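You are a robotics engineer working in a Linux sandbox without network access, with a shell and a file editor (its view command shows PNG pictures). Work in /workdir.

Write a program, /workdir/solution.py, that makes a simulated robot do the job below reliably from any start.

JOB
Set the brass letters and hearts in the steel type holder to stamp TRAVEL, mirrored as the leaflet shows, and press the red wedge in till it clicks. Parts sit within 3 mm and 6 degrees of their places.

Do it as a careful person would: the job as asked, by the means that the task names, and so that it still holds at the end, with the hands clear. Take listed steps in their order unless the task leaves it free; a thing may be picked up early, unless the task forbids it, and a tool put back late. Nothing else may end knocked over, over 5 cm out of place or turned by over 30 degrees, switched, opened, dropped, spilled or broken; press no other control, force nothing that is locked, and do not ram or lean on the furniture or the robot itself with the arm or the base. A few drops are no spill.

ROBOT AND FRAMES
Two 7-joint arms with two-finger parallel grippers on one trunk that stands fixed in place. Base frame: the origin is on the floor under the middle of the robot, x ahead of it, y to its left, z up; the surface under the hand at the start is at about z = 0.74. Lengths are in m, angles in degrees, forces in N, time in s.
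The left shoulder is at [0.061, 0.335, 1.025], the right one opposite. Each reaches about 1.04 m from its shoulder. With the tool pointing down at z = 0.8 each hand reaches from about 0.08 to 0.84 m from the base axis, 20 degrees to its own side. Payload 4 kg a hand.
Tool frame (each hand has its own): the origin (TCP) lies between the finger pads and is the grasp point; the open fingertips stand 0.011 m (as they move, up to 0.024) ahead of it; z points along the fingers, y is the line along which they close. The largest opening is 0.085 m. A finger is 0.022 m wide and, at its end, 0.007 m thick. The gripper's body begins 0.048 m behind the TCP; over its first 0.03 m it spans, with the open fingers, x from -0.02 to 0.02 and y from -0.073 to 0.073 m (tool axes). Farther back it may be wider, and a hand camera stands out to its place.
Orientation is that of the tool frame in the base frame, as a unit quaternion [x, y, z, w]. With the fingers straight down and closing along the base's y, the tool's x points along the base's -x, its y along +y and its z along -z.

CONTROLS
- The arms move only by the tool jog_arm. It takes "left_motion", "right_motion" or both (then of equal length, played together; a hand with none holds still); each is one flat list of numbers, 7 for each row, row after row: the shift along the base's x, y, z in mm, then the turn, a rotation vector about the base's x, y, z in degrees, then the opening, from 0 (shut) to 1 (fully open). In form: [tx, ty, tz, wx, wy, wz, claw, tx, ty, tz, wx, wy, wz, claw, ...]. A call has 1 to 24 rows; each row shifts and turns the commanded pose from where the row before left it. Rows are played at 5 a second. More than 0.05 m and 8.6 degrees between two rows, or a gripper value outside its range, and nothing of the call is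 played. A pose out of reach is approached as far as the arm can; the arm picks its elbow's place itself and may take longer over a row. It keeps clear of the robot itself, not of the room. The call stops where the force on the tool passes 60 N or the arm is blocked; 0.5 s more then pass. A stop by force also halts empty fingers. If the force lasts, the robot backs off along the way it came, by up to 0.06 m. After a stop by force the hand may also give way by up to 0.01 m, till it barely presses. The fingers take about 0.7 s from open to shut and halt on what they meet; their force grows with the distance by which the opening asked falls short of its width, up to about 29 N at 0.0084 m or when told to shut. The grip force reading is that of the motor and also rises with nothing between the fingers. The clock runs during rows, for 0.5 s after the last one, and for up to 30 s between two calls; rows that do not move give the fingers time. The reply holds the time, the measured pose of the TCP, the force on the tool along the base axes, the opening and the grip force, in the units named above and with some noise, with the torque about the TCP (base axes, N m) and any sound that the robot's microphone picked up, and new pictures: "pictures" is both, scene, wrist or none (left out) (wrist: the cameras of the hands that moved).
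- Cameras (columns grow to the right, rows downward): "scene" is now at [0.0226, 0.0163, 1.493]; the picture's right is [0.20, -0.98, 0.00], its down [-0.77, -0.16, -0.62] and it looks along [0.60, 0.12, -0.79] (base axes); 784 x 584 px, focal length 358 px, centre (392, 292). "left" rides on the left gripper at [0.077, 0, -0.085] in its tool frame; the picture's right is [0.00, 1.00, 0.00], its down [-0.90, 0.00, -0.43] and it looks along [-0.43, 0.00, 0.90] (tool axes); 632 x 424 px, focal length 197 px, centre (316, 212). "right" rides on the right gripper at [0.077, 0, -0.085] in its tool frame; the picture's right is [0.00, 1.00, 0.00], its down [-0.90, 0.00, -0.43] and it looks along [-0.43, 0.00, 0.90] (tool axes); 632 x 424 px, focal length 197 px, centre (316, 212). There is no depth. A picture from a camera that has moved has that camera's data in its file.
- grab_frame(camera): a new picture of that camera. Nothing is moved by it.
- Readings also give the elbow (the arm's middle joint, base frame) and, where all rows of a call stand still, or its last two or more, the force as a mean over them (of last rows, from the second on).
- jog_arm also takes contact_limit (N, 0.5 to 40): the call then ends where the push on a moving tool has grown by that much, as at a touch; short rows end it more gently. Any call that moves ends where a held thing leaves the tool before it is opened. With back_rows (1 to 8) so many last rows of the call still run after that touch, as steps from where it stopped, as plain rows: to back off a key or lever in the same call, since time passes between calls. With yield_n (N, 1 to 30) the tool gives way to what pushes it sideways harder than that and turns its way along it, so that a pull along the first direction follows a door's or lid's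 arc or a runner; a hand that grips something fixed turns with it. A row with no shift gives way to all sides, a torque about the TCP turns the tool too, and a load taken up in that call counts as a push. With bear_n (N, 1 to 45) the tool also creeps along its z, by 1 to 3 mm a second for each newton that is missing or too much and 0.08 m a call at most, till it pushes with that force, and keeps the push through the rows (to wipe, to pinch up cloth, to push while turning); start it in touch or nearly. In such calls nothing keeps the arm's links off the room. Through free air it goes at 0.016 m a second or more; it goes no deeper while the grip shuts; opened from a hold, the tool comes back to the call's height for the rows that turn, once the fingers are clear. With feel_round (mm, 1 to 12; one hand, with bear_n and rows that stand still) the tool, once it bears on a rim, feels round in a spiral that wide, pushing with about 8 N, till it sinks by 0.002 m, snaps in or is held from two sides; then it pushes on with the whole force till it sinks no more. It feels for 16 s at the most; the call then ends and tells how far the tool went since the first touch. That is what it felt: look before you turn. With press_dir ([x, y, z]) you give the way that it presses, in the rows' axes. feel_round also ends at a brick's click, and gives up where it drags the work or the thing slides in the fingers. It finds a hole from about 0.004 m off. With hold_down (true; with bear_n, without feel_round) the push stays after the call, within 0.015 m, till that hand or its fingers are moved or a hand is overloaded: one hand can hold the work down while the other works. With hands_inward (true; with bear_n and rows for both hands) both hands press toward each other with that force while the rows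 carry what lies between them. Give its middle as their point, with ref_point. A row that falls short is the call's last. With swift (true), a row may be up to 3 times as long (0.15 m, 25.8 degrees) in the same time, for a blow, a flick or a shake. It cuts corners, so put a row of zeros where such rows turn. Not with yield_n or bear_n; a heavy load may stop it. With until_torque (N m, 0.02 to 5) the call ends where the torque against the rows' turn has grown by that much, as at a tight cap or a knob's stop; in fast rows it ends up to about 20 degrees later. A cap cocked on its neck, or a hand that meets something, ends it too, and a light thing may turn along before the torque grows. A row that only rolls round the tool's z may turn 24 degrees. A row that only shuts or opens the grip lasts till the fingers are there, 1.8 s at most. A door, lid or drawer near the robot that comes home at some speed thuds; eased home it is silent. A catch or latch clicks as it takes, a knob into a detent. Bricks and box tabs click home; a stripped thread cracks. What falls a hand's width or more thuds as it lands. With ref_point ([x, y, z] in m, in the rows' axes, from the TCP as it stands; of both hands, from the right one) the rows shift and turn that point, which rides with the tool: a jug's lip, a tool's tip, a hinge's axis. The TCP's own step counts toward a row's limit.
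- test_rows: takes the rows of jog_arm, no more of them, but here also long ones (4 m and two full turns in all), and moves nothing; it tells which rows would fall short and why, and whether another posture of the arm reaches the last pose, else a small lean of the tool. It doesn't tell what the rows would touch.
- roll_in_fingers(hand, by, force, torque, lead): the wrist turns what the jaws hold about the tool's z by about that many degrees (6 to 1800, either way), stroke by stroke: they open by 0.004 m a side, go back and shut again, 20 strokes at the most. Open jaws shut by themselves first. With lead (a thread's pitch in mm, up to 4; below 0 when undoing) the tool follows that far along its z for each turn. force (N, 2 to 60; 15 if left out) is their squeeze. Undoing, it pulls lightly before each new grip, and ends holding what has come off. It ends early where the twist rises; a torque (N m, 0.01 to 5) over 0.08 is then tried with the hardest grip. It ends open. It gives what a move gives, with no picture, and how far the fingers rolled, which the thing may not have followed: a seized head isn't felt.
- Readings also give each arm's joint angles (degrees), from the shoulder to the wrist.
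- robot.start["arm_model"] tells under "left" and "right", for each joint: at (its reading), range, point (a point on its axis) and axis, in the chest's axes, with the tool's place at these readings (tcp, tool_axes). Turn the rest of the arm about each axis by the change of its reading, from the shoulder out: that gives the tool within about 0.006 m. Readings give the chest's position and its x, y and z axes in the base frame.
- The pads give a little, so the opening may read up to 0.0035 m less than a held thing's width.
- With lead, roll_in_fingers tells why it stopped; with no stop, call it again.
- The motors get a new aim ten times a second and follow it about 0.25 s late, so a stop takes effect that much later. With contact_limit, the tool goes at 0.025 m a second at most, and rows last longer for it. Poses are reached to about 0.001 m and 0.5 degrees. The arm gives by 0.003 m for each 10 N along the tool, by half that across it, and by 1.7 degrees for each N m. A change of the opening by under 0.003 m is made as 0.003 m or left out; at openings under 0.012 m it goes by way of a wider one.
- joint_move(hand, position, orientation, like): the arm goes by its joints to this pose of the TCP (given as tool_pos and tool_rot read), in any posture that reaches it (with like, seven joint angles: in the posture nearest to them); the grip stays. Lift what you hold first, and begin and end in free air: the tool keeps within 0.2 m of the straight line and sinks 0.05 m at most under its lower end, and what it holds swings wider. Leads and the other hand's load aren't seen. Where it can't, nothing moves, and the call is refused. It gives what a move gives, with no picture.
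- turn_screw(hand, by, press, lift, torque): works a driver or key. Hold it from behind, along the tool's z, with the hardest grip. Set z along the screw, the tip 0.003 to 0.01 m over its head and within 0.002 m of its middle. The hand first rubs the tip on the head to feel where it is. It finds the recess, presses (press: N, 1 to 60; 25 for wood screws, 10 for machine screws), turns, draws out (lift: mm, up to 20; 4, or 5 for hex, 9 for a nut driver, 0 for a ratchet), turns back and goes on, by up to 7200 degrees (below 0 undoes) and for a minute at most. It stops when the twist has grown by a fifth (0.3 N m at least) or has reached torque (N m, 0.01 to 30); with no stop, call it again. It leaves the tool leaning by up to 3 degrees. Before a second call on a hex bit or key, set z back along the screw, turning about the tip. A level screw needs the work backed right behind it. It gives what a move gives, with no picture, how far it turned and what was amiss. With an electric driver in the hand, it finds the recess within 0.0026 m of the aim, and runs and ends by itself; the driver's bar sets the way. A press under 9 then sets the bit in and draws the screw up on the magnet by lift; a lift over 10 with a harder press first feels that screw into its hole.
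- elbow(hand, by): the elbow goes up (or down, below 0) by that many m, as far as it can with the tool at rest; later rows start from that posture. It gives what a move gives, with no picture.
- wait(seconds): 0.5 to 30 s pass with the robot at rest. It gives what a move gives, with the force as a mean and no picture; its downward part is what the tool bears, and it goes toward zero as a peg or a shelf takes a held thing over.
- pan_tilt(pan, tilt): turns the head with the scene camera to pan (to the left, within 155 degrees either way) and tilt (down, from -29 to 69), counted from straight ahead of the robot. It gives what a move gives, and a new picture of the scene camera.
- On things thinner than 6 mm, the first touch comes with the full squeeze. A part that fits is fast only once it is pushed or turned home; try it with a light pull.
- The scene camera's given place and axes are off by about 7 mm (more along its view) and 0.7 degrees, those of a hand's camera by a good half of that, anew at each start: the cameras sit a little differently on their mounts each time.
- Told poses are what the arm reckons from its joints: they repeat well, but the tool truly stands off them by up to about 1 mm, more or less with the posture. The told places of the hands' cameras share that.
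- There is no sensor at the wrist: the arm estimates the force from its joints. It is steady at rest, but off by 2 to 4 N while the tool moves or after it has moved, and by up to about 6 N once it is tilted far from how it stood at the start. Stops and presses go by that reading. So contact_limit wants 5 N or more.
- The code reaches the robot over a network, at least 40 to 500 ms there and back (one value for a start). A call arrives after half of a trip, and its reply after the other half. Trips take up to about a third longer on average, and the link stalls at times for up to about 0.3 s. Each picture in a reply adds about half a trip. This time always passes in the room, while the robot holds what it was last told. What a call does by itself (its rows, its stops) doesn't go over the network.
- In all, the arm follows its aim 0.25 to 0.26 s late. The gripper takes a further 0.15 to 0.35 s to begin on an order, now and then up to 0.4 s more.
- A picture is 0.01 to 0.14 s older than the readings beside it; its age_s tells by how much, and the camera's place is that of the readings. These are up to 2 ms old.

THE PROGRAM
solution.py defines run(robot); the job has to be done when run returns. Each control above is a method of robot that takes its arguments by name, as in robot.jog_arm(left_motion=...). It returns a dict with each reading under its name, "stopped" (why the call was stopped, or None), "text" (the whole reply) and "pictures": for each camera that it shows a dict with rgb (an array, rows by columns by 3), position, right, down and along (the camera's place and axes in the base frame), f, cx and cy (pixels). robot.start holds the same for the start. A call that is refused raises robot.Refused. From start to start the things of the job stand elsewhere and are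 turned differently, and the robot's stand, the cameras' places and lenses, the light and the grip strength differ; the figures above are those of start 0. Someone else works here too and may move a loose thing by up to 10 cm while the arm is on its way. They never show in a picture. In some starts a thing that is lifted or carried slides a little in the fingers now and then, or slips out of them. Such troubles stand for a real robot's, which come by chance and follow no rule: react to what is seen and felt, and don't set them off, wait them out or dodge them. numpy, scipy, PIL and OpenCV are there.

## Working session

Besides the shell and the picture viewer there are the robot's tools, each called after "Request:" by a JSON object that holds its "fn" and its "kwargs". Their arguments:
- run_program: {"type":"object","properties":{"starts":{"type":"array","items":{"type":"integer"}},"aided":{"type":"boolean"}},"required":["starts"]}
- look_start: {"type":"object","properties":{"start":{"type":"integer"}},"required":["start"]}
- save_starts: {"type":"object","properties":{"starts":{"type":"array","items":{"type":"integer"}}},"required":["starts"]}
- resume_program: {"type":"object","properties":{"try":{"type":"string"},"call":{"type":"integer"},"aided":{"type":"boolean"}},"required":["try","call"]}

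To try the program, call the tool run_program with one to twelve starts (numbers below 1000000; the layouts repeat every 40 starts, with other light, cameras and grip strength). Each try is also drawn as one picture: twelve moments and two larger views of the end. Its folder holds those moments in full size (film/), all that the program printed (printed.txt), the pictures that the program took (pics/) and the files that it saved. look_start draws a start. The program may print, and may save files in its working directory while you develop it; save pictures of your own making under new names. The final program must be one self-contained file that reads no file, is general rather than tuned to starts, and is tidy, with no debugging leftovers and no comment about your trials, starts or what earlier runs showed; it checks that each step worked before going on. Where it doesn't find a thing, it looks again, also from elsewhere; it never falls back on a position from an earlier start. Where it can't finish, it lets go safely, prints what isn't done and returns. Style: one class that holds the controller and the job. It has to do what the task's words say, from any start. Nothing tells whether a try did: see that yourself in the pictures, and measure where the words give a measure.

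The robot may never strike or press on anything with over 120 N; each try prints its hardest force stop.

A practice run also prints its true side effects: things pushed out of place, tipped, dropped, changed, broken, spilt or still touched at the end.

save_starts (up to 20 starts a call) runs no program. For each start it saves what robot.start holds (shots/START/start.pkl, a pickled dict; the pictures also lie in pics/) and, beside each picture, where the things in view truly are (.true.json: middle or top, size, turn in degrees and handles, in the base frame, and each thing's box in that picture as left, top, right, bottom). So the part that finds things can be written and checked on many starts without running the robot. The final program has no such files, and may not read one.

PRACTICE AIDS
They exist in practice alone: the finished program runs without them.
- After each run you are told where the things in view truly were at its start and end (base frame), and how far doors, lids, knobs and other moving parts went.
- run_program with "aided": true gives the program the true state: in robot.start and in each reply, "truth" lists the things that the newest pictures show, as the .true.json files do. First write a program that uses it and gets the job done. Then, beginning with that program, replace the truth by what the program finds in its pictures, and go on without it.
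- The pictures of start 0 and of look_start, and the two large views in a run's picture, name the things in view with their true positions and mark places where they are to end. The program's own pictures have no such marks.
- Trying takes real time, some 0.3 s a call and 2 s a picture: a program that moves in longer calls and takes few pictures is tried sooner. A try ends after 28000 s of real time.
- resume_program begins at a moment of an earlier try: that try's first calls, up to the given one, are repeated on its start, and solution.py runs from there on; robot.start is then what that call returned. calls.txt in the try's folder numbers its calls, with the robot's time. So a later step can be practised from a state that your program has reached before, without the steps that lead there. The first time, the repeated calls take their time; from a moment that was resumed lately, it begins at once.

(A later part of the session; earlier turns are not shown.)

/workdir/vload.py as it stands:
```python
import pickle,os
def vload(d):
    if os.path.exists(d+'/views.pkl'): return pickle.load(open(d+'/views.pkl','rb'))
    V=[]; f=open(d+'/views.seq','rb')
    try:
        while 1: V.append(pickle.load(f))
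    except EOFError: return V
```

Request:
{"fn": "run_program", "kwargs": {"starts": [400,401,402,403,413,405]}}

```text
start 400: the program ran to its end; ended at 688 s after 350 calls; force stops 0; side effects: none; picture: runs/052_start400/film.png
truly, at the start (base frame, m): brass heart middle [0.674, 0.259, 0.752], turned -76.0 degrees; letter l type middle [0.473, 0.318, 0.752], turned 149.0 degrees; letter e type middle [0.71, -0.25, 0.752], turned 37.0 degrees; letter v type middle [0.703, 0.339, 0.752], turned 103.0 degrees; letter a type middle [0.458, 0.161, 0.752], turned -96.0 degrees; letter r type middle [0.553, 0.417, 0.752], turned 100.0 degrees; letter t type middle [0.73, -0.151, 0.752], turned 79.0 degrees; brass heart middle [0.736, 0.074, 0.752], turned -147.0 degrees; locking wedge middle [0.674, -0.101, 0.748], turned 117.0 degrees; corner post middle [0.6, -0.33, 0.798], turned -90.0 degrees; corner post middle [0.66, -0.33, 0.798], turned -90.0 degrees; corner post middle [0.6, -0.39, 0.798], turned -90.0 degrees; steel type holder middle [0.61, 0.118, 0.749], turned -90.0 degrees; letter k type middle [0.605, -0.09, 0.752], turned -88.0 degrees; corner post middle [0.66, -0.39, 0.798], turned -90.0 degrees; post holder middle [0.63, -0.36, 0.75], turned -90.0 degrees
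truly, at the end (base frame, m): brass heart middle [0.61, 0.027, 0.76], turned -90.0 degrees; letter l type middle [0.61, 0.135, 0.76], turned -90.0 degrees; letter e type middle [0.61, 0.119, 0.76], turned -90.0 degrees; letter v type middle [0.61, 0.1, 0.76], turned -90.0 degrees; letter a type middle [0.61, 0.08, 0.76], turned -90.0 degrees; letter r type middle [0.61, 0.061, 0.76], turned -90.0 degrees; letter t type middle [0.61, 0.043, 0.76], turned -90.0 degrees; brass heart middle [0.61, 0.151, 0.76], turned -90.0 degrees; locking wedge middle [0.61, 0.01, 0.759], turned -90.0 degrees; brass candle cup middle [0.405, 0.546, 0.752], turned 180.0 degrees; brass candle cup middle [0.405, 0.618, 0.752], turned 180.0 degrees; brass candle cup middle [0.465, 0.582, 0.752], turned 180.0 degrees; brass candle cup middle [0.405, 0.69, 0.752], turned 180.0 degrees; brass candle cup middle [0.465, 0.654, 0.752], turned 180.0 degrees; heart figure middle [0.57, 0.55, 0.769], turned -90.0 degrees; five figure middle [0.57, 0.618, 0.776], turned -90.0 degrees
TRAVEL is set, and the wedge has clicked.

start 401: the program ran to its end; ended at 525 s after 315 calls; force stops 0; side effects: none; picture: runs/052_start401/film.png
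truly, at the start (base frame, m): brass heart middle [0.656, 0.037, 0.752], turned 90.0 degrees; letter l type middle [0.467, 0.117, 0.752], turned -168.0 degrees; letter e type middle [0.487, 0.043, 0.752], turned 145.0 degrees; letter v type middle [0.453, 0.307, 0.752], turned 19.0 degrees; letter a type middle [0.67, -0.128, 0.752], turned -112.0 degrees; letter r type middle [0.456, 0.268, 0.752], turned 89.0 degrees; letter t type middle [0.669, 0.116, 0.752], turned 109.0 degrees; brass heart middle [0.653, -0.065, 0.752], turned -34.0 degrees; locking wedge middle [0.724, 0.16, 0.748], turned -92.0 degrees; corner post middle [0.55, -0.33, 0.798], turned -90.0 degrees; corner post middle [0.61, -0.33, 0.798], turned -90.0 degrees; corner post middle [0.55, -0.39, 0.798], turned -90.0 degrees; corner post middle [0.61, -0.39, 0.798], turned -90.0 degrees; letter k type middle [0.555, -0.09, 0.752], turned -88.0 degrees; post holder middle [0.58, -0.36, 0.75], turned -90.0 degrees; letter y type middle [0.667, 0.28, 0.752], turned -86.0 degrees
truly, at the end (base frame, m): brass heart middle [0.56, 0.151, 0.76], turned -90.0 degrees; letter l type middle [0.56, 0.135, 0.76], turned -90.0 degrees; letter e type middle [0.56, 0.118, 0.76], turned -90.0 degrees; letter v type middle [0.56, 0.1, 0.76], turned -90.0 degrees; letter a type middle [0.56, 0.08, 0.76], turned -90.0 degrees; letter r type middle [0.56, 0.06, 0.76], turned -90.0 degrees; letter t type middle [0.56, 0.043, 0.76], turned -90.0 degrees; brass heart middle [0.56, 0.027, 0.76], turned -89.0 degrees; locking wedge middle [0.56, 0.01, 0.759], turned 90.0 degrees; brass candle cup middle [0.355, 0.546, 0.752], turned -180.0 degrees; brass candle cup middle [0.355, 0.618, 0.752], turned -180.0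 degrees; brass candle cup middle [0.415, 0.582, 0.752], turned -180.0 degrees; brass candle cup middle [0.415, 0.654, 0.752], turned -180.0 degrees; heart figure middle [0.52, 0.55, 0.769], turned -90.0 degrees; brass candle cup middle [0.355, 0.69, 0.752], turned -180.0 degrees; five figure middle [0.52, 0.618, 0.776], turned -90.0 degrees
The E is not in the fingers and has to be picked up again.
TRAVEL is set, and the wedge has clicked.

start 402: the program ran to its end; ended at 623 s after 374 calls; force stops 0; side effects: none; picture: runs/052_start402/film.png
truly, at the start (base frame, m): brass heart middle [0.432, 0.132, 0.752], turned -171.0 degrees; letter l type middle [0.459, 0.01, 0.752], turned -3.0 degrees; letter e type middle [0.601, -0.279, 0.752], turned 146.0 degrees; letter v type middle [0.505, 0.277, 0.752], turned -111.0 degrees; letter a type middle [0.491, -0.044, 0.752], turned 71.0 degrees; letter r type middle [0.582, 0.28, 0.752], turned 9.0 degrees; letter t type middle [0.638, 0.043, 0.752], turned 145.0 degrees; brass heart middle [0.482, -0.166, 0.752], turned -137.0 degrees; locking wedge middle [0.497, 0.199, 0.748], turned 7.0 degrees; letter k type middle [0.555, -0.14, 0.752], turned -88.0 degrees; corner post middle [0.55, -0.38, 0.798], turned -90.0 degrees; corner post middle [0.61, -0.38, 0.798], turned -90.0 degrees; corner post middle [0.55, -0.44, 0.798], turned -90.0 degrees; letter y type middle [0.667, 0.23, 0.752], turned -86.0 degrees; letter f type middle [0.655, -0.07, 0.752], turned -93.0 degrees; corner post middle [0.61, -0.44, 0.798], turned -90.0 degrees
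truly, at the end (base frame, m): brass heart middle [0.56, 0.101, 0.76], turned -90.0 degrees; letter l type middle [0.56, 0.085, 0.76], turned -90.0 degrees; letter e type middle [0.561, 0.068, 0.76], turned -90.0 degrees; letter v type middle [0.561, 0.05, 0.76], turned -90.0 degrees; letter a type middle [0.561, 0.03, 0.76], turned -90.0 degrees; letter r type middle [0.56, 0.01, 0.76], turned -90.0 degrees; letter t type middle [0.561, -0.007, 0.76], turned -90.0 degrees; brass heart middle [0.561, -0.023, 0.76], turned -90.0 degrees; locking wedge middle [0.56, -0.04, 0.759], turned 90.0 degrees; brass candle cup middle [0.355, 0.496, 0.752], turned 180.0 degrees; brass candle cup middle [0.355, 0.568, 0.752], turned 180.0 degrees; brass candle cup middle [0.415, 0.532, 0.752], turned 180.0 degrees; brass candle cup middle [0.415, 0.604, 0.752], turned 180.0 degrees; brass candle cup middle [0.355, 0.64, 0.752], turned 180.0 degrees; heart figure middle [0.52, 0.5, 0.769], turned -90.0 degrees; five figure middle [0.52, 0.568, 0.776], turned -90.0 degrees
The L is not in the fingers and has to be picked up again.
The heart is not in the fingers and has to be picked up again.
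TRAVEL is set, and the wedge has clicked.

start 403: the program ran to its end; ended at 731 s after 426 calls; force stops 0; side effects: none; picture: runs/052_start403/film.png
truly, at the start (base frame, m): brass heart middle [0.514, 0.336, 0.752], turned 115.0 degrees; letter l type middle [0.62, 0.151, 0.752], turned 125.0 degrees; letter e type middle [0.461, -0.14, 0.752], turned -88.0 degrees; letter v type middle [0.653, 0.236, 0.752], turned -94.0 degrees; letter a type middle [0.672, 0.003, 0.752], turned 68.0 degrees; letter r type middle [0.623, 0.053, 0.752], turned 179.0 degrees; letter t type middle [0.494, -0.31, 0.752], turned 93.0 degrees; brass heart middle [0.609, -0.232, 0.752], turned -108.0 degrees; locking wedge middle [0.609, 0.231, 0.748], turned -173.0 degrees; letter y type middle [0.667, 0.18, 0.752], turned -86.0 degrees; letter p type middle [0.667, 0.06, 0.752], turned -88.0 degrees; steel type holder middle [0.56, 0.018, 0.749], turned -90.0 degrees; heart figure middle [0.52, 0.45, 0.769], turned -90.0 degrees; birthday candle middle [0.625, 0.44, 0.785], turned 180.0 degrees; letter k type middle [0.555, -0.19, 0.752], turned -88.0 degrees; birthday candle middle [0.625, 0.479, 0.785], turned 180.0 degrees
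truly, at the end (base frame, m): brass heart middle [0.56, -0.073, 0.76], turned -90.0 degrees; letter l type middle [0.56, 0.035, 0.76], turned -90.0 degrees; letter e type middle [0.56, 0.018, 0.76], turned -90.0 degrees; letter v type middle [0.56, 0.0, 0.76], turned -90.0 degrees; letter a type middle [0.56, -0.021, 0.76], turned -89.0 degrees; letter r type middle [0.56, -0.04, 0.76], turned -89.0 degrees; letter t type middle [0.56, -0.057, 0.76], turned -90.0 degrees; brass heart middle [0.56, 0.051, 0.76], turned -90.0 degrees; locking wedge middle [0.56, -0.09, 0.759], turned 90.0 degrees; brass candle cup middle [0.355, 0.518, 0.752], turned -180.0 degrees; brass candle cup middle [0.355, 0.59, 0.752], turned -180.0 degrees; brass candle cup middle [0.355, 0.446, 0.752], turned -180.0 degrees; brass candle cup middle [0.415, 0.554, 0.752], turned -180.0 degrees; brass candle cup middle [0.415, 0.482, 0.752], turned -180.0 degrees; five figure middle [0.52, 0.518, 0.776], turned -90.0 degrees; corner post middle [0.55, -0.49, 0.798], turned -90.0 degrees
The T is not in the fingers and has to be picked up again.
The wedge is not in the fingers and has to be picked up again.
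TRAVEL is set, and the wedge has clicked.

start 413: the program ran to its end; ended at 1273 s after 605 calls; force stops 0; side effects: none; picture: runs/052_start413/film.png
truly, at the start (base frame, m): brass heart middle [0.614, 0.402, 0.752], turned -124.0 degrees; letter l type middle [0.5, 0.011, 0.752], turned 116.0 degrees; letter e type middle [0.602, -0.193, 0.752], turned -37.0 degrees; letter v type middle [0.43, 0.159, 0.752], turned -70.0 degrees; letter a type middle [0.707, 0.083, 0.752], turned 116.0 degrees; letter r type middle [0.66, 0.432, 0.752], turned 137.0 degrees; letter t type middle [0.621, 0.107, 0.752], turned 31.0 degrees; brass heart middle [0.617, 0.248, 0.752], turned 158.0 degrees; locking wedge middle [0.435, -0.075, 0.748], turned -54.0 degrees; letter k type middle [0.555, -0.09, 0.752], turned -88.0 degrees; letter y type middle [0.667, 0.28, 0.752], turned -86.0 degrees; steel type holder middle [0.56, 0.118, 0.749], turned -90.0 degrees; letter p type middle [0.667, 0.16, 0.752], turned -88.0 degrees; corner post middle [0.55, -0.33, 0.798], turned -90.0 degrees; corner post middle [0.61, -0.33, 0.798], turned -90.0 degrees; corner post middle [0.55, -0.39, 0.798], turned -90.0 degrees
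truly, at the end (base frame, m): brass heart middle [0.56, 0.027, 0.76], turned -90.0 degrees; letter l type middle [0.561, 0.135, 0.76], turned -90.0 degrees; letter e type middle [0.561, 0.119, 0.76], turned -90.0 degrees; letter v type middle [0.561, 0.1, 0.76], turned -90.0 degrees; letter a type middle [0.56, 0.08, 0.76], turned -90.0 degrees; letter r type middle [0.56, 0.061, 0.76], turned -90.0 degrees; letter t type middle [0.561, 0.043, 0.76], turned -90.0 degrees; brass heart middle [0.561, 0.151, 0.76], turned -90.0 degrees; locking wedge middle [0.56, 0.01, 0.759], turned 91.0 degrees; brass candle cup middle [0.355, 0.546, 0.752], turned -180.0 degrees; brass candle cup middle [0.355, 0.618, 0.752], turned -180.0 degrees; brass candle cup middle [0.415, 0.582, 0.752], turned -180.0 degrees; brass candle cup middle [0.415, 0.654, 0.752], turned -180.0 degrees; heart figure middle [0.52, 0.55, 0.769], turned -90.0 degrees; brass candle cup middle [0.355, 0.69, 0.752], turned -180.0 degrees; five figure middle [0.52, 0.618, 0.776], turned -90.0 degrees
The heart is not in the fingers and has to be picked up again.
The R is not in the fingers and has to be picked up again.
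The T is not in the fingers and has to be picked up again.
The wedge is not in the fingers and has to be picked up again.
TRAVEL is set, and the wedge has clicked.

start 405: the program ran to its end; ended at 571 s after 315 calls; force stops 0; side effects: none; picture: runs/052_start405/film.png
truly, at the start (base frame, m): brass heart middle [0.488, -0.028, 0.752], turned -86.0 degrees; letter l type middle [0.634, -0.232, 0.752], turned 109.0 degrees; letter e type middle [0.418, -0.283, 0.752], turned -4.0 degrees; letter v type middle [0.461, 0.074, 0.752], turned 111.0 degrees; letter a type middle [0.478, 0.24, 0.752], turned 63.0 degrees; letter r type middle [0.622, 0.071, 0.752], turned 65.0 degrees; letter t type middle [0.65, -0.002, 0.752], turned -162.0 degrees; brass heart middle [0.505, -0.157, 0.752], turned 127.0 degrees; locking wedge middle [0.677, -0.173, 0.748], turned -103.0 degrees; letter y type middle [0.667, 0.18, 0.752], turned -86.0 degrees; letter p type middle [0.667, 0.06, 0.752], turned -88.0 degrees; steel type holder middle [0.56, 0.018, 0.749], turned -90.0 degrees; corner post middle [0.55, -0.43, 0.798], turned -90.0 degrees; letter k type middle [0.555, -0.19, 0.752], turned -88.0 degrees; corner post middle [0.61, -0.43, 0.798], turned -90.0 degrees; corner post middle [0.55, -0.49, 0.798], turned -90.0 degrees
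truly, at the end (base frame, m): brass heart middle [0.56, 0.051, 0.76], turned -90.0 degrees; letter l type middle [0.56, 0.035, 0.76], turned -90.0 degrees; letter e type middle [0.56, 0.018, 0.76], turned -90.0 degrees; letter v type middle [0.56, -0.001, 0.76], turned -90.0 degrees; letter a type middle [0.56, -0.021, 0.76], turned -90.0 degrees; letter r type middle [0.56, -0.04, 0.76], turned -90.0 degrees; letter t type middle [0.56, -0.058, 0.76], turned -90.0 degrees; brass heart middle [0.56, -0.073, 0.76], turned -90.0 degrees; locking wedge middle [0.56, -0.091, 0.759], turned -90.0 degrees; brass candle cup middle [0.355, 0.518, 0.752], turned 180.0 degrees; brass candle cup middle [0.355, 0.59, 0.752], turned 180.0 degrees; brass candle cup middle [0.355, 0.446, 0.752], turned 180.0 degrees; brass candle cup middle [0.415, 0.554, 0.752], turned 180.0 degrees; brass candle cup middle [0.415, 0.482, 0.752], turned 180.0 degrees; five figure middle [0.52, 0.518, 0.776], turned -90.0 degrees; corner post middle [0.55, -0.49, 0.798], turned -90.0 degrees
TRAVEL is set, and the wedge has clicked.
```

Request:
{"fn": "run_program", "kwargs": {"starts": [409,427,438,456,471,494]}}

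```text
start 409: the program ran to its end; ended at 661 s after 330 calls; force stops 0; side effects: none; picture: runs/053_start409/film.png
truly, at the start (base frame, m): brass heart middle [0.675, 0.189, 0.752], turned 82.0 degrees; letter l type middle [0.544, -0.027, 0.752], turned 13.0 degrees; letter e type middle [0.543, -0.157, 0.752], turned -148.0 degrees; letter v type middle [0.454, 0.114, 0.752], turned -25.0 degrees; letter a type middle [0.47, -0.06, 0.752], turned 56.0 degrees; letter r type middle [0.872, 0.115, 0.752], turned -165.0 degrees; letter t type middle [0.454, -0.206, 0.752], turned -172.0 degrees; brass heart middle [0.696, -0.352, 0.752], turned -31.0 degrees; locking wedge middle [0.708, -0.21, 0.748], turned 150.0 degrees; corner post middle [0.6, -0.48, 0.798], turned -90.0 degrees; corner post middle [0.66, -0.48, 0.798], turned -90.0 degrees; corner post middle [0.6, -0.54, 0.798], turned -90.0 degrees; corner post middle [0.66, -0.54, 0.798], turned -90.0 degrees; post holder middle [0.63, -0.51, 0.75], turned -90.0 degrees; letter k type middle [0.605, -0.24, 0.752], turned -88.0 degrees; star panel middle [0.775, -0.458, 0.789], turned -90.0 degrees
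truly, at the end (base frame, m): brass heart middle [0.61, 0.001, 0.76], turned -90.0 degrees; letter l type middle [0.61, -0.015, 0.76], turned -90.0 degrees; letter e type middle [0.61, -0.032, 0.76], turned -90.0 degrees; letter v type middle [0.61, -0.05, 0.76], turned -90.0 degrees; letter a type middle [0.61, -0.07, 0.76], turned -90.0 degrees; letter r type middle [0.611, -0.09, 0.76], turned -90.0 degrees; letter t type middle [0.611, -0.107, 0.76], turned -90.0 degrees; brass heart middle [0.611, -0.123, 0.76], turned -90.0 degrees; locking wedge middle [0.61, -0.14, 0.759], turned -89.0 degrees; brass candle cup middle [0.405, 0.54, 0.752], turned 180.0 degrees; brass candle cup middle [0.405, 0.468, 0.752], turned 180.0 degrees; brass candle cup middle [0.465, 0.504, 0.752], turned 180.0 degrees; brass candle cup middle [0.405, 0.396, 0.752], turned 180.0 degrees; brass candle cup middle [0.465, 0.432, 0.752], turned 180.0 degrees; flower figure middle [0.57, 0.536, 0.773], turned -90.0 degrees; five figure middle [0.57, 0.468, 0.776], turned -90.0 degrees
TRAVEL is set, and the wedge has clicked.

start 427: the program ran to its end; ended at 1361 s after 677 calls; force stops 0; side effects: none; picture: runs/053_start427/film.png
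truly, at the start (base frame, m): brass heart middle [0.574, 0.39, 0.752], turned -160.0 degrees; letter l type middle [0.751, 0.456, 0.752], turned 117.0 degrees; letter e type middle [0.645, 0.09, 0.752], turned 170.0 degrees; letter v type middle [0.718, 0.14, 0.752], turned -24.0 degrees; letter a type middle [0.465, 0.214, 0.752], turned 103.0 degrees; letter r type middle [0.652, 0.287, 0.752], turned -126.0 degrees; letter t type middle [0.51, -0.175, 0.752], turned 174.0 degrees; brass heart middle [0.499, -0.104, 0.752], turned -26.0 degrees; locking wedge middle [0.475, 0.108, 0.748], turned -175.0 degrees; corner post middle [0.55, -0.28, 0.798], turned -90.0 degrees; letter k type middle [0.555, -0.04, 0.752], turned -88.0 degrees; corner post middle [0.61, -0.28, 0.798], turned -90.0 degrees; steel type holder middle [0.56, 0.168, 0.749], turned -90.0 degrees; corner post middle [0.55, -0.34, 0.798], turned -90.0 degrees; letter y type middle [0.667, 0.33, 0.752], turned -86.0 degrees; letter p type middle [0.667, 0.21, 0.752], turned -88.0 degrees
truly, at the end (base frame, m): brass heart middle [0.56, 0.077, 0.76], turned -90.0 degrees; letter l type middle [0.56, 0.185, 0.76], turned -90.0 degrees; letter e type middle [0.56, 0.168, 0.76], turned -90.0 degrees; letter v type middle [0.56, 0.15, 0.76], turned -90.0 degrees; letter a type middle [0.56, 0.129, 0.76], turned -90.0 degrees; letter r type middle [0.56, 0.11, 0.76], turned -90.0 degrees; letter t type middle [0.56, 0.093, 0.76], turned -90.0 degrees; brass heart middle [0.56, 0.201, 0.76], turned -90.0 degrees; locking wedge middle [0.56, 0.059, 0.759], turned 90.0 degrees; brass candle cup middle [0.355, 0.596, 0.752], turned 180.0 degrees; brass candle cup middle [0.415, 0.632, 0.752],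 turned 180.0 degrees; brass candle cup middle [0.355, 0.668, 0.752], turned 180.0 degrees; heart figure middle [0.52, 0.6, 0.769], turned -90.0 degrees; brass candle cup middle [0.415, 0.704, 0.752], turned 180.0 degrees; five figure middle [0.52, 0.668, 0.776], turned -90.0 degrees; brass candle cup middle [0.355, 0.74, 0.752], turned 180.0 degrees
TRAVEL is set, and the wedge has clicked.

start 438: the program ran to its end; ended at 628 s after 335 calls; force stops 0; side effects: none; picture: runs/053_start438/film.png
truly, at the start (base frame, m): brass heart middle [0.561, 0.277, 0.752], turned 151.0 degrees; letter l type middle [0.757, 0.155, 0.752], turned 18.0 degrees; letter e type middle [0.627, -0.164, 0.752], turned -80.0 degrees; letter v type middle [0.574, 0.378, 0.752], turned -72.0 degrees; letter a type middle [0.753, 0.262, 0.752], turned 32.0 degrees; letter r type middle [0.751, 0.393, 0.752], turned 112.0 degrees; letter t type middle [0.706, -0.03, 0.752], turned -106.0 degrees; brass heart middle [0.558, 0.185, 0.752], turned -150.0 degrees; locking wedge middle [0.832, 0.36, 0.748], turned 27.0 degrees; steel type holder middle [0.66, 0.168, 0.749], turned -90.0 degrees; letter k type middle [0.655, -0.04, 0.752], turned -88.0 degrees; corner post middle [0.65, -0.28, 0.798], turned -90.0 degrees; brass candle cup middle [0.455, 0.596, 0.752], turned 180.0 degrees; letter y type middle [0.767, 0.33, 0.752], turned -86.0 degrees; letter p type middle [0.767, 0.21, 0.752], turned -88.0 degrees; heart figure middle [0.62, 0.6, 0.769], turned -90.0 degrees
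truly, at the end (base frame, m): brass heart middle [0.66, 0.076, 0.76], turned -89.0 degrees; letter l type middle [0.66, 0.185, 0.76], turned -90.0 degrees; letter e type middle [0.66, 0.168, 0.76], turned -90.0 degrees; letter v type middle [0.66, 0.149, 0.76], turned -90.0 degrees; letter a type middle [0.66, 0.129, 0.76], turned -90.0 degrees; letter r type middle [0.66, 0.11, 0.76], turned -90.0 degrees; letter t type middle [0.66, 0.093, 0.76], turned -90.0 degrees; brass heart middle [0.66, 0.201, 0.76], turned -90.0 degrees; locking wedge middle [0.66, 0.059, 0.759], turned -90.0 degrees; brass candle cup middle [0.455, 0.596, 0.752], turned 180.0 degrees; brass candle cup middle [0.455, 0.668, 0.752], turned 180.0 degrees; brass candle cup middle [0.515, 0.632, 0.752], turned 180.0 degrees; brass candle cup middle [0.455, 0.74, 0.752], turned 180.0 degrees; brass candle cup middle [0.515, 0.704, 0.752], turned 180.0 degrees; heart figure middle [0.62, 0.6, 0.769], turned -90.0 degrees; five figure middle [0.62, 0.668, 0.776], turned -90.0 degrees
The V is not in the fingers and has to be picked up again.
TRAVEL is set, and the wedge has clicked.

start 456: the program ran to its end; ended at 1726 s after 925 calls; force stops 0; side effects: none; picture: runs/053_start456/film.png
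truly, at the start (base frame, m): brass heart middle [0.627, 0.225, 0.752], turned 99.0 degrees; letter l type middle [0.747, 0.252, 0.752], turned 130.0 degrees; letter e type middle [0.422, -0.125, 0.752], turned 64.0 degrees; letter v type middle [0.655, 0.121, 0.752], turned 171.0 degrees; letter a type middle [0.425, -0.03, 0.752], turned -35.0 degrees; letter r type middle [0.662, 0.007, 0.752], turned 139.0 degrees; letter t type middle [0.486, -0.175, 0.752], turned 35.0 degrees; brass heart middle [0.718, -0.319, 0.752], turned -4.0 degrees; locking wedge middle [0.613, -0.173, 0.748], turned -175.0 degrees; corner post middle [0.55, -0.43, 0.798], turned -90.0 degrees; letter y type middle [0.667, 0.18, 0.752], turned -86.0 degrees; letter k type middle [0.555, -0.19, 0.752], turned -88.0 degrees; corner post middle [0.61, -0.43, 0.798], turned -90.0 degrees; corner post middle [0.55, -0.49, 0.798], turned -90.0 degrees; heart figure middle [0.52, 0.45, 0.769], turned -90.0 degrees; letter p type middle [0.667, 0.06, 0.752], turned -88.0 degrees
truly, at the end (base frame, m): brass heart middle [0.562, 0.053, 0.76], turned -87.0 degrees; letter l type middle [0.563, 0.037, 0.76], turned -87.0 degrees; letter e type middle [0.564, 0.02, 0.76], turned -87.0 degrees; letter v type middle [0.564, 0.002, 0.76], turned -87.0 degrees; letter a type middle [0.565, -0.018, 0.76], turned -87.0 degrees; letter r type middle [0.566, -0.037, 0.76], turned -87.0 degrees; letter t type middle [0.567, -0.055, 0.76], turned -87.0 degrees; brass heart middle [0.568, -0.071, 0.76], turned -87.0 degrees; locking wedge middle [0.569, -0.088, 0.759], turned -87.0 degrees; brass candle cup middle [0.355, 0.518, 0.752], turned 180.0 degrees; brass candle cup middle [0.355, 0.59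, 0.752], turned 180.0 degrees; brass candle cup middle [0.355, 0.446, 0.752], turned 180.0 degrees; brass candle cup middle [0.415, 0.554, 0.752], turned 180.0 degrees; brass candle cup middle [0.415, 0.482, 0.752], turned 180.0 degrees; five figure middle [0.52, 0.518, 0.776], turned -90.0 degrees; corner post middle [0.55, -0.49, 0.798], turned -90.0 degrees
TRAVEL is set, and the wedge has clicked.

start 471: the program ran to its end; ended at 761 s after 418 calls; force stops 0; side effects: none; picture: runs/053_start471/film.png
truly, at the start (base frame, m): brass heart middle [0.658, 0.41, 0.752], turned -142.0 degrees; letter l type middle [0.626, 0.239, 0.752], turned 30.0 degrees; letter e type middle [0.672, 0.146, 0.752], turned 121.0 degrees; letter v type middle [0.554, 0.416, 0.752], turned -73.0 degrees; letter a type middle [0.376, 0.289, 0.752], turned 67.0 degrees; letter r type middle [0.602, 0.41, 0.752], turned -124.0 degrees; letter t type middle [0.672, 0.282, 0.752], turned 100.0 degrees; brass heart middle [0.701, 0.023, 0.752], turned 170.0 degrees; locking wedge middle [0.643, 0.08, 0.748], turned -134.0 degrees; heart figure middle [0.52, 0.6, 0.769], turned -90.0 degrees; five figure middle [0.52, 0.668, 0.776], turned -90.0 degrees; birthday candle middle [0.625, 0.59, 0.785], turned 180.0 degrees; birthday candle middle [0.625, 0.629, 0.785], turned 180.0 degrees; brass candle cup middle [0.415, 0.632, 0.752], turned 180.0 degrees; birthday candle middle [0.625, 0.668, 0.785], turned 180.0 degrees; figure block middle [0.52, 0.668, 0.748], turned -90.0 degrees
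truly, at the end (base frame, m): brass heart middle [0.561, 0.077, 0.76], turned -90.0 degrees; letter l type middle [0.561, 0.185, 0.76], turned -90.0 degrees; letter e type middle [0.56, 0.169, 0.76], turned -90.0 degrees; letter v type middle [0.56, 0.15, 0.76], turned -90.0 degrees; letter a type middle [0.56, 0.13, 0.76], turned -90.0 degrees; letter r type middle [0.561, 0.111, 0.76], turned -90.0 degrees; letter t type middle [0.56, 0.093, 0.76], turned -90.0 degrees; brass heart middle [0.561, 0.201, 0.76], turned -90.0 degrees; locking wedge middle [0.56, 0.06, 0.759], turned 90.0 degrees; brass candle cup middle [0.355, 0.596, 0.752], turned 180.0 degrees; brass candle cup middle [0.415, 0.632, 0.752], turned 180.0 degrees; brass candle cup middle [0.355, 0.668, 0.752], turned 180.0 degrees; heart figure middle [0.52, 0.6, 0.769], turned -90.0 degrees; brass candle cup middle [0.415, 0.704, 0.752], turned 180.0 degrees; five figure middle [0.52, 0.668, 0.776], turned -90.0 degrees; brass candle cup middle [0.355, 0.74, 0.752], turned 180.0 degrees
The V is not in the fingers and has to be picked up again.
The R is not in the fingers and has to be picked up again.
The T is not in the fingers and has to be picked up again.
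TRAVEL is set, and the wedge has clicked.

start 494: the program ran to its end; ended at 535 s after 292 calls; force stops 0; side effects: none; picture: runs/053_start494/film.png
truly, at the start (base frame, m): brass heart middle [0.697, 0.068, 0.752], turned 138.0 degrees; letter l type middle [0.486, 0.091, 0.752], turned -42.0 degrees; letter e type middle [0.653, 0.099, 0.752], turned -25.0 degrees; letter v type middle [0.5, 0.143, 0.752], turned -17.0 degrees; letter a type middle [0.559, -0.154, 0.752], turned 160.0 degrees; letter r type middle [0.382, 0.089, 0.752], turned -122.0 degrees; letter t type middle [0.503, 0.013, 0.752], turned -106.0 degrees; brass heart middle [0.503, -0.061, 0.752], turned 35.0 degrees; locking wedge middle [0.7, -0.092, 0.748], turned -2.0 degrees; corner post middle [0.55, -0.33, 0.798], turned -90.0 degrees; corner post middle [0.61, -0.33, 0.798], turned -90.0 degrees; corner post middle [0.55, -0.39, 0.798], turned -90.0 degrees; corner post middle [0.61, -0.39, 0.798], turned -90.0 degrees; post holder middle [0.58, -0.36, 0.75], turned -90.0 degrees; letter k type middle [0.555, -0.09, 0.752], turned -88.0 degrees; star panel middle [0.725, -0.308, 0.789], turned -90.0 degrees
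truly, at the end (base frame, m): brass heart middle [0.56, 0.151, 0.76], turned -90.0 degrees; letter l type middle [0.56, 0.135, 0.76], turned -90.0 degrees; letter e type middle [0.561, 0.119, 0.76], turned -90.0 degrees; letter v type middle [0.56, 0.1, 0.76], turned -90.0 degrees; letter a type middle [0.561, 0.08, 0.76], turned -90.0 degrees; letter r type middle [0.56, 0.061, 0.76], turned -90.0 degrees; letter t type middle [0.56, 0.043, 0.76], turned -90.0 degrees; brass heart middle [0.56, 0.027, 0.76], turned -90.0 degrees; locking wedge middle [0.56, 0.01, 0.759], turned -90.0 degrees; brass candle cup middle [0.355, 0.546, 0.752], turned 180.0 degrees; brass candle cup middle [0.355, 0.618, 0.752], turned 180.0 degrees; brass candle cup middle [0.415, 0.582, 0.752], turned 180.0 degrees; brass candle cup middle [0.415, 0.654, 0.752], turned 180.0 degrees; heart figure middle [0.52, 0.55, 0.769], turned -90.0 degrees; brass candle cup middle [0.355, 0.69, 0.752], turned 180.0 degrees; five figure middle [0.52, 0.618, 0.776], turned -90.0 degrees
TRAVEL is set, and the wedge has clicked.
```

```bash
cd /workdir && cat endm.py && python endm.py 052 && ls -la tmp/endm.png
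```

```text
import sys,glob,json,cv2,numpy as np
tiles=[]
for d in sorted(glob.glob(f'runs/{sys.argv[1]}_start*')):
    f=sorted(p for p in glob.glob(d+'/pics/*.png') if 'scene' not in p)[-1]
    im=cv2.imread(f)[:260]
    cv2.putText(im,d[5:],(5,250),0,.6,(0,255,255),2); tiles.append(im)
while len(tiles)%2: tiles.append(tiles[0]*0)
cv2.imwrite('tmp/endm.png',np.vstack([np.hstack(tiles[i:i+2]) for i in range(0,len(tiles),2)]))
-rw-r--r-- 1 agent agent 1226984 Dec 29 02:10 tmp/endm.png
```

View /workdir/tmp/endm.png

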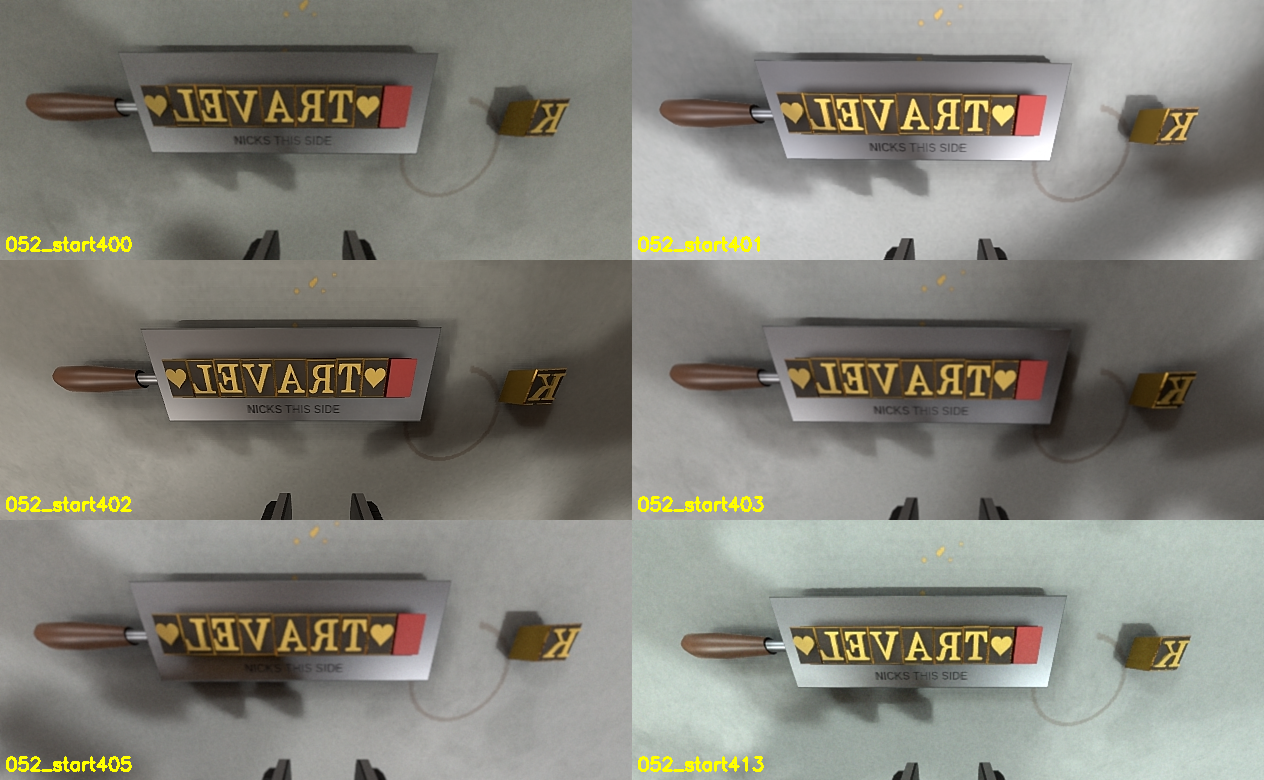

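```bash
cd /workdir && cp solution.py tmp/clean_052.py && cp -r src tmp/src_052 && ls runs/053_start456 && cat runs/053_start456/printed.txt && head -5 runs/053_start456/calls.txt && cat an.sh knocks.py && wc -l src/*
```

```text
calls.txt
film
film.png
pics
printed.txt
solution.py
TRAVEL is set, and the wedge has clicked.
1 3.1 s jog_arm
2 5.8 s jog_arm
3 5.9 s grab_frame
4 11.4 s jog_arm
5 14.1 s jog_arm
#!/bin/bash
# an.sh RUNPREFIX : only the unusual lines
for d in runs/$1*; do echo "== $d drops $(grep -c 'DEV DROP' $d/log.txt) lost $(grep -c LOST $d/log.txt) goal $(grep -c 'PLAN.* goal' $d/log.txt)"; grep -E "!!|mount .* False|Trace|Error|q 0\.0|  type .*None" $d/log.txt | grep -v "heard: snap\|ASIDE\|left the tool\|DEV DROP\|LOST" | sed 's/array//g; s/  */ /g; s/[()'"'"']//g' | cut -c1-${2:-150} | head -${3:-14}; done
# knocks.py GLOB... : things that are not part of the line and moved during a dev run
import sys,glob,numpy as np
from vload import vload
JOB={'brass heart','locking wedge'}|{'letter %s type'%c for c in 'travel'}
for d in sorted(sum((glob.glob('runs/'+g+'*') for g in sys.argv[1:]),[])):
    try: V=vload(d)
    except Exception: continue
    seen=[];out=[]
    for n,v in enumerate(V):
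        used=set()
        for t in v['truth']:
            if t['name'] in JOB or 'centre' not in t: continue
            c=np.array(t['centre']); S=[s for s in seen if s[0]==t['name'] and np.linalg.norm(s[1]-c)<(.025 if any(k in t['name'] for k in('cup','post','candle','panel')) else .15)]
            if not S: seen.append([t['name'],c]); continue
            s=min(S,key=lambda s:np.linalg.norm(s[1]-c)); e=np.linalg.norm(s[1]-c)
            if e>(.0035 if 'holder' in t['name'] else .0019): out.append('%s %.0fmm@%d'%(t['name'],e*1000,n)); s[1]=c
    if out: print(d[5:],'; '.join(out)[:250])
   59 src/10_head.py
   34 src/20_types.py
  196 src/30_motion.py
  436 src/40_vision.py
  669 src/50_plan.py
  226 src/60_job.py
 1620 total
```

View /workdir/runs/053_start456/film.png

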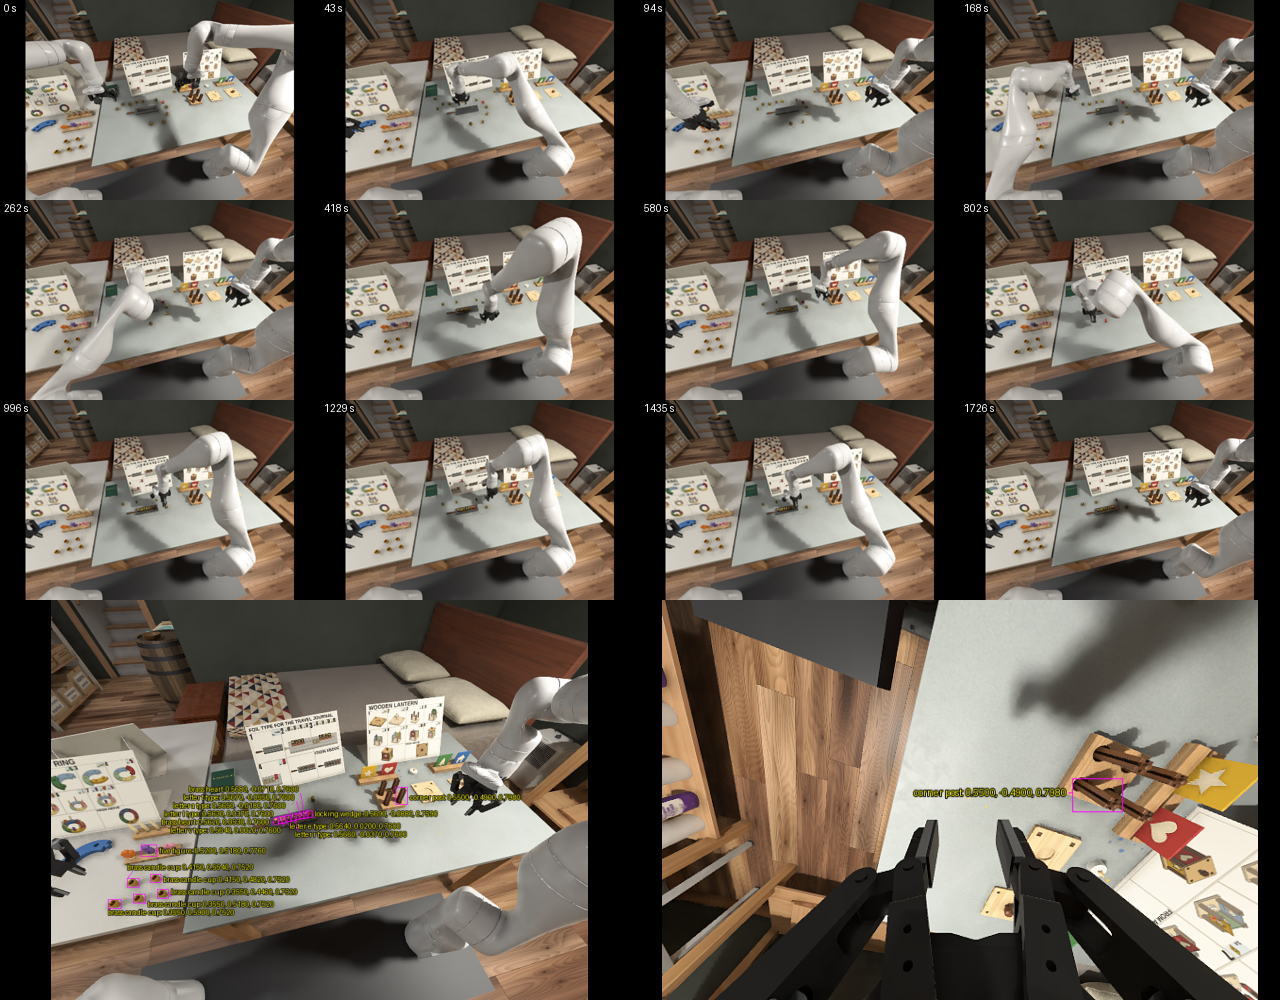

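```bash
cd /workdir && cat src/60_job.py
```

```text
    # ---------------------------------------------------------------- handling

    def dropped(self):
        """Whether the fingers have lost the part that they were carrying."""
        return self.held is not None and self.state[f"{self.held.hand}_finger_gap"] < 10 * MM

    def take(self, grip):
        """Picks a part up. Tells whether the hand has it."""
        hand, (position, axes) = grip.hand, grip.pose
        above = (position + 26 * MM * UP, axes)
        if not self.travel(hand, above, gap=grip.opening):
            return False
        self.parts = [part for part in self.parts if part is not grip.part]
        self.settle(hand, above)
        self.shift(hand, (position[2] - self.pose(hand)[0][2]) * UP, step=5 * MM, contact_limit=8)
        if self.pose(hand)[0][2] < position[2] + 2 * MM:
            self.settle(hand, grip.pose)
            self.play(hand, [], gap=0.0, rest=2)
            self.held = grip
            grip.seat = self.seat_of(grip.part, (self.pose(hand)[0], axes))
            if not self.dropped() and (grip.goal or self.state[f"{hand}_finger_gap"] < grip.width + 3 * MM):
                self.shift(hand, 30 * MM * UP, step=10 * MM)
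                if not self.dropped():
                    return True
        if grip.goal or not self.held:
            self.unreached.append((hand, grip.pose))
        self.let_go(grip)
        return False

    def let_go(self, grip):
        """Opens the fingers, draws them up, and leaves a lead to the part that was in them."""
        if self.dropped():
            print(f"The {grip.part.kind} is not in the fingers and has to be picked up again.")
        centre = self.over(self.compose(self.pose(grip.hand), grip.seat)[0], TYPE_HEIGHT / 2)
        self.parts.append(self.new_part("wedge" if grip.part.kind == "wedge" else None, centre))
        self.last_seen[grip.part.kind] = centre
        self.examined = [entry for entry in self.examined if self.apart(entry[1], centre) > 0.15]
        self.held = None
        self.play(grip.hand, [], gap=min(grip.opening, grip.width + 9 * MM), rest=1)
        self.shift(grip.hand, 28 * MM * UP, step=10 * MM)

    def put_down(self, goal):
        """Sets the held part on the table at a pose, or turned from it if the arm doesn't get there."""
        grip = self.held
        for turn in (0, 40, -40, 90, -90, 180):
            position, axes = self.tool_for(grip.seat, (goal[0], self.turn(UP, turn) @ goal[1]))
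            if turn and self.burden(grip.hand, (position, axes)) + self.crowding((position, axes), 0, self.boxes()) > 8:
                continue
            if self.travel(grip.hand, (position + 18 * MM * UP, axes)) or self.dropped():
                break
        if not self.dropped():
            left = self.pose(grip.hand)[0][2] - position[2] + 2.5 * MM
            self.shift(grip.hand, -left * UP, step=3 * MM, contact_limit=6)
        self.let_go(grip)

    def set_aside(self):
        """Puts the held part down on a free spot, to be taken afresh."""
        grip = self.held
        if self.dropped():
            return self.let_go(grip)
        position, axes = self.compose(self.pose(grip.hand), grip.seat)
        self.put_down(self.resting(grip.part, self.free_spots(position)[0], axes))

    def glance_at_holder(self, place):
        """Checks the holder's pose with the tool turned as it will be to set the held part. Tells whether it could."""
        end = np.sign(place[0][0]) * HOLDER_SIZE[0] / 2
        stretch = np.array([(end * share, side * HOLDER_SIZE[1] / 2, HOLDER_SIZE[2])
                            for share in (1.05, -0.25) for side in (-1, 1)])
        near = self.tool_for(self.held.seat, self.compose(self.holder, place))
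        eyes = [(self.holder[0] + self.holder[1] @ (along, 0, height), (height - 0.17) / 0.02)
                for along in np.arange(-0.2, 0.2, 0.01) for height in (0.15, 0.17, 0.19, 0.21)
                if height - (near[1] @ CAMERA_MOUNT)[2] > CRUISE - 8 * MM]
        view = self.look(self.held.hand, self.holder[0] + stretch @ self.holder[1].T, eyes, near, turning=False)
        pose, clarity = self.fit_holder(view, self.holder, (7 * MM, 7 * MM)) if view else (None, 0)
        if clarity < HOLDER_CLARITY or self.apart(pose[0], self.holder[0]) > 3 * MM:
            return False
        self.move_holder(pose)
        return True

    def insert(self):
        """Brings the held part over the holder, takes a last look, and sets it in its place. Tells whether it did."""
        grip, place = self.held, self.place_of(self.count)
        if (self.glance_at_holder(place) or self.view_holder(grip.hand, self.holder, 10 * MM)) and self.lower_in(place):
            self.let_go(grip)
            return True
        self.set_aside()
        return False

    def lower_in(self, place):
        """Lowers the held part into the channel and slides it up to the line. Tells whether it went in."""
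        grip, hand = self.held, self.held.hand
        forward, across = self.holder[1].T[:2]
        wedge = grip.part.kind == "wedge"
        position, axes = self.tool_for(grip.seat, self.compose(self.holder, place))
        for aside in (0, MM, -MM):  # if it lands on the rim, it is tried a little to either side
            above = (position + (0.5 if wedge else 3) * MM * forward + aside * across + 28 * MM * UP, axes)
            arrived = self.move(hand, above, step=10 * MM, rest=1) if aside else self.travel(hand, above)
            if not arrived or self.dropped():
                return False
            self.settle(hand, above)
            self.shift(hand, (position[2] - 0.3 * MM - self.pose(hand)[0][2]) * UP, step=3 * MM, contact_limit=8)
            reached = self.pose(hand)[0]
            if reached[2] < position[2] + 6 * MM:
                break
        else:
            self.shift(hand, 30 * MM * UP, step=10 * MM)
            return False
        if not wedge:
            left = (position - 0.8 * MM * forward - reached) @ forward
            self.shift(hand, (reached[2] + 0.3 * MM - self.aim[hand][0][2]) * UP)
            self.shift(hand, left * forward, step=MM, rest=1)
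        return True

    def point_at(self, hand, tip):
        """Brings the shut fingertips to a point, their long edges level along the line. Gives the hand, or None."""
        options = []
        forward, across = self.holder[1].T[:2]
        for other, sign, tilt in itertools.product(sorted(self.calibrated), (1, -1), range(-12, 13, 3)):
            axes = self.turn(forward, tilt) @ np.array([np.cross(sign * across, -UP), sign * across, -UP]).T
            pose = (tip - SHUT_REACH * axes[:, 2], axes)
            cost = self.burden(other, pose) + abs(tilt) / 3 + (other != hand)
            options.append((cost + self.angle_between(axes, self.aim[other][1]) / 180, other, pose))
        _, hand, pose = min(options, key=lambda option: option[0])
        if not self.travel(hand, pose, gap=0.0):
            return None
        self.settle(hand, pose)
        return hand

    def close_up(self, hand):
        """Pushes the line up to the handle's end if there is a gap in it. Tells whether it did."""
        if self.count == 0 or len(self.in_line()) > self.count:
            return False
        part, centre, _ = self.in_line()[-1]
        slack = centre[0] - self.place_of(self.count - 1)[0][0]
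        behind = centre[0] + part.size[0] / 2 + FINGER_HALF_WIDTH + 4 * MM
        tip = self.holder[0] + self.holder[1] @ (behind, 0, HOLDER_SIZE[2] + 4 * MM)
        if slack < 1.8 * MM or any(lead.axes is None and self.over_holder(lead.centre) for lead in self.parts):
            return False
        hand = self.point_at(hand, tip + 18 * MM * UP)
        if hand:
            if self.shift(hand, -18 * MM * UP, step=4 * MM, contact_limit=6):
                self.shift(hand, -(slack + 5 * MM) * self.holder[1][:, 0], step=2 * MM, rest=1)
                self.shift(hand, 4 * MM * self.holder[1][:, 0])
            self.shift(hand, 25 * MM * UP)
        return True

    def press_wedge(self, hand):
        """Presses the wedge straight down with the shut fingertips, harder and harder till it clicks."""
        place = self.compose(self.holder, self.place_of(len(LINE)))[0]
        tip = place + 7.5 * MM * self.holder[1][:, 0] + UP * (WEDGE_SIZE[2] / 2 + 14 * MM)
        hand = self.point_at(hand, tip)
        if hand is None:
            return
        (position, axes), idle = self.aim[hand], self.force(hand)
        self.shift(hand, -16 * MM * UP, step=2 * MM, contact_limit=6)
        self.pressing = position[2] - self.pose(hand)[0][2] > 9 * MM  # any higher, and it isn't in its slot
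        for push in range(10, 50, 5):
            if self.pressing and not self.clicked:
                self.shift(hand, 0.35 * MM * (self.force(hand) - idle) * (1, 1, 0), rest=6, bear_n=push)
        self.move(hand, (position + 15 * MM * UP, axes), step=8 * MM)
        self.pressing = False
        self.shift(hand, 35 * MM * UP, rest=2)

    def lock(self, hand):
        """Presses the wedge if it shows in its slot behind the whole line, and looks at the result."""
        for _ in range(2):
            view = self.read_line(hand)
            top = self.compose(self.holder, self.place_of(len(LINE)))[0] + UP * WEDGE_SIZE[2] / 2
            if self.clicked or self.count < len(LINE) or not self.shows(view, self.new_part("wedge", top)):
                return
            self.press_wedge(hand)
        self.read_line(hand)

    # ---------------------------------------------------------------- the job

    def advance(self):
        """Makes one move with the part that is next in turn."""
        part = self.find(self.wanted())
        if part and not part.askew and self.strays(part):
            part = self.strays(None)[-1]
        plan = part and self.plan(part)
        if part and not plan:
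            if self.setbacks > 3:
                raise RuntimeError(f"no hand can take the {part.kind}")
            part.kind, part.axes = part.kind if part.kind == "wedge" else None, None
        part = plan and self.confirm(part, plan)
        plan = part and self.plan(part, [plan.hand])
        self.setbacks += 1
        if not plan or not self.take(plan):
            return
        self.setbacks = 0
        self.detours = self.detours + plan.detour if plan.goal else 0
        if plan.goal:
            self.put_down(plan.goal)
            return
        self.clicked = False
        if self.insert() and part.kind == "wedge":
            return self.lock(plan.hand)
        self.read_line(plan.hand)
        if self.close_up(plan.hand):
            self.read_line(plan.hand)

    def run(self):
        trouble = "it took too many moves"
        try:
            self.find_holder()
            for _ in range(MOST_MOVES):
                if not self.clicked:
                    self.advance()
        except Exception as error:  # whatever stops the job, the hands still let go and leave
            trouble = error
            if self.held:
                self.set_aside()
        for hand in HANDS:
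            self.park(hand)
        if not self.clicked:
            print(f"Not done, as {trouble}: {', '.join(LINE[self.count:] + ('wedge',))} still to be set.")
        elif self.count < len(LINE):
            print(f"The wedge has clicked, but the last look confirmed only {self.count} of the {len(LINE)} types.")
        else:
            print("TRAVEL is set, and the wedge has clicked.")


def run(robot):
    TypeSetter(robot).run()
```

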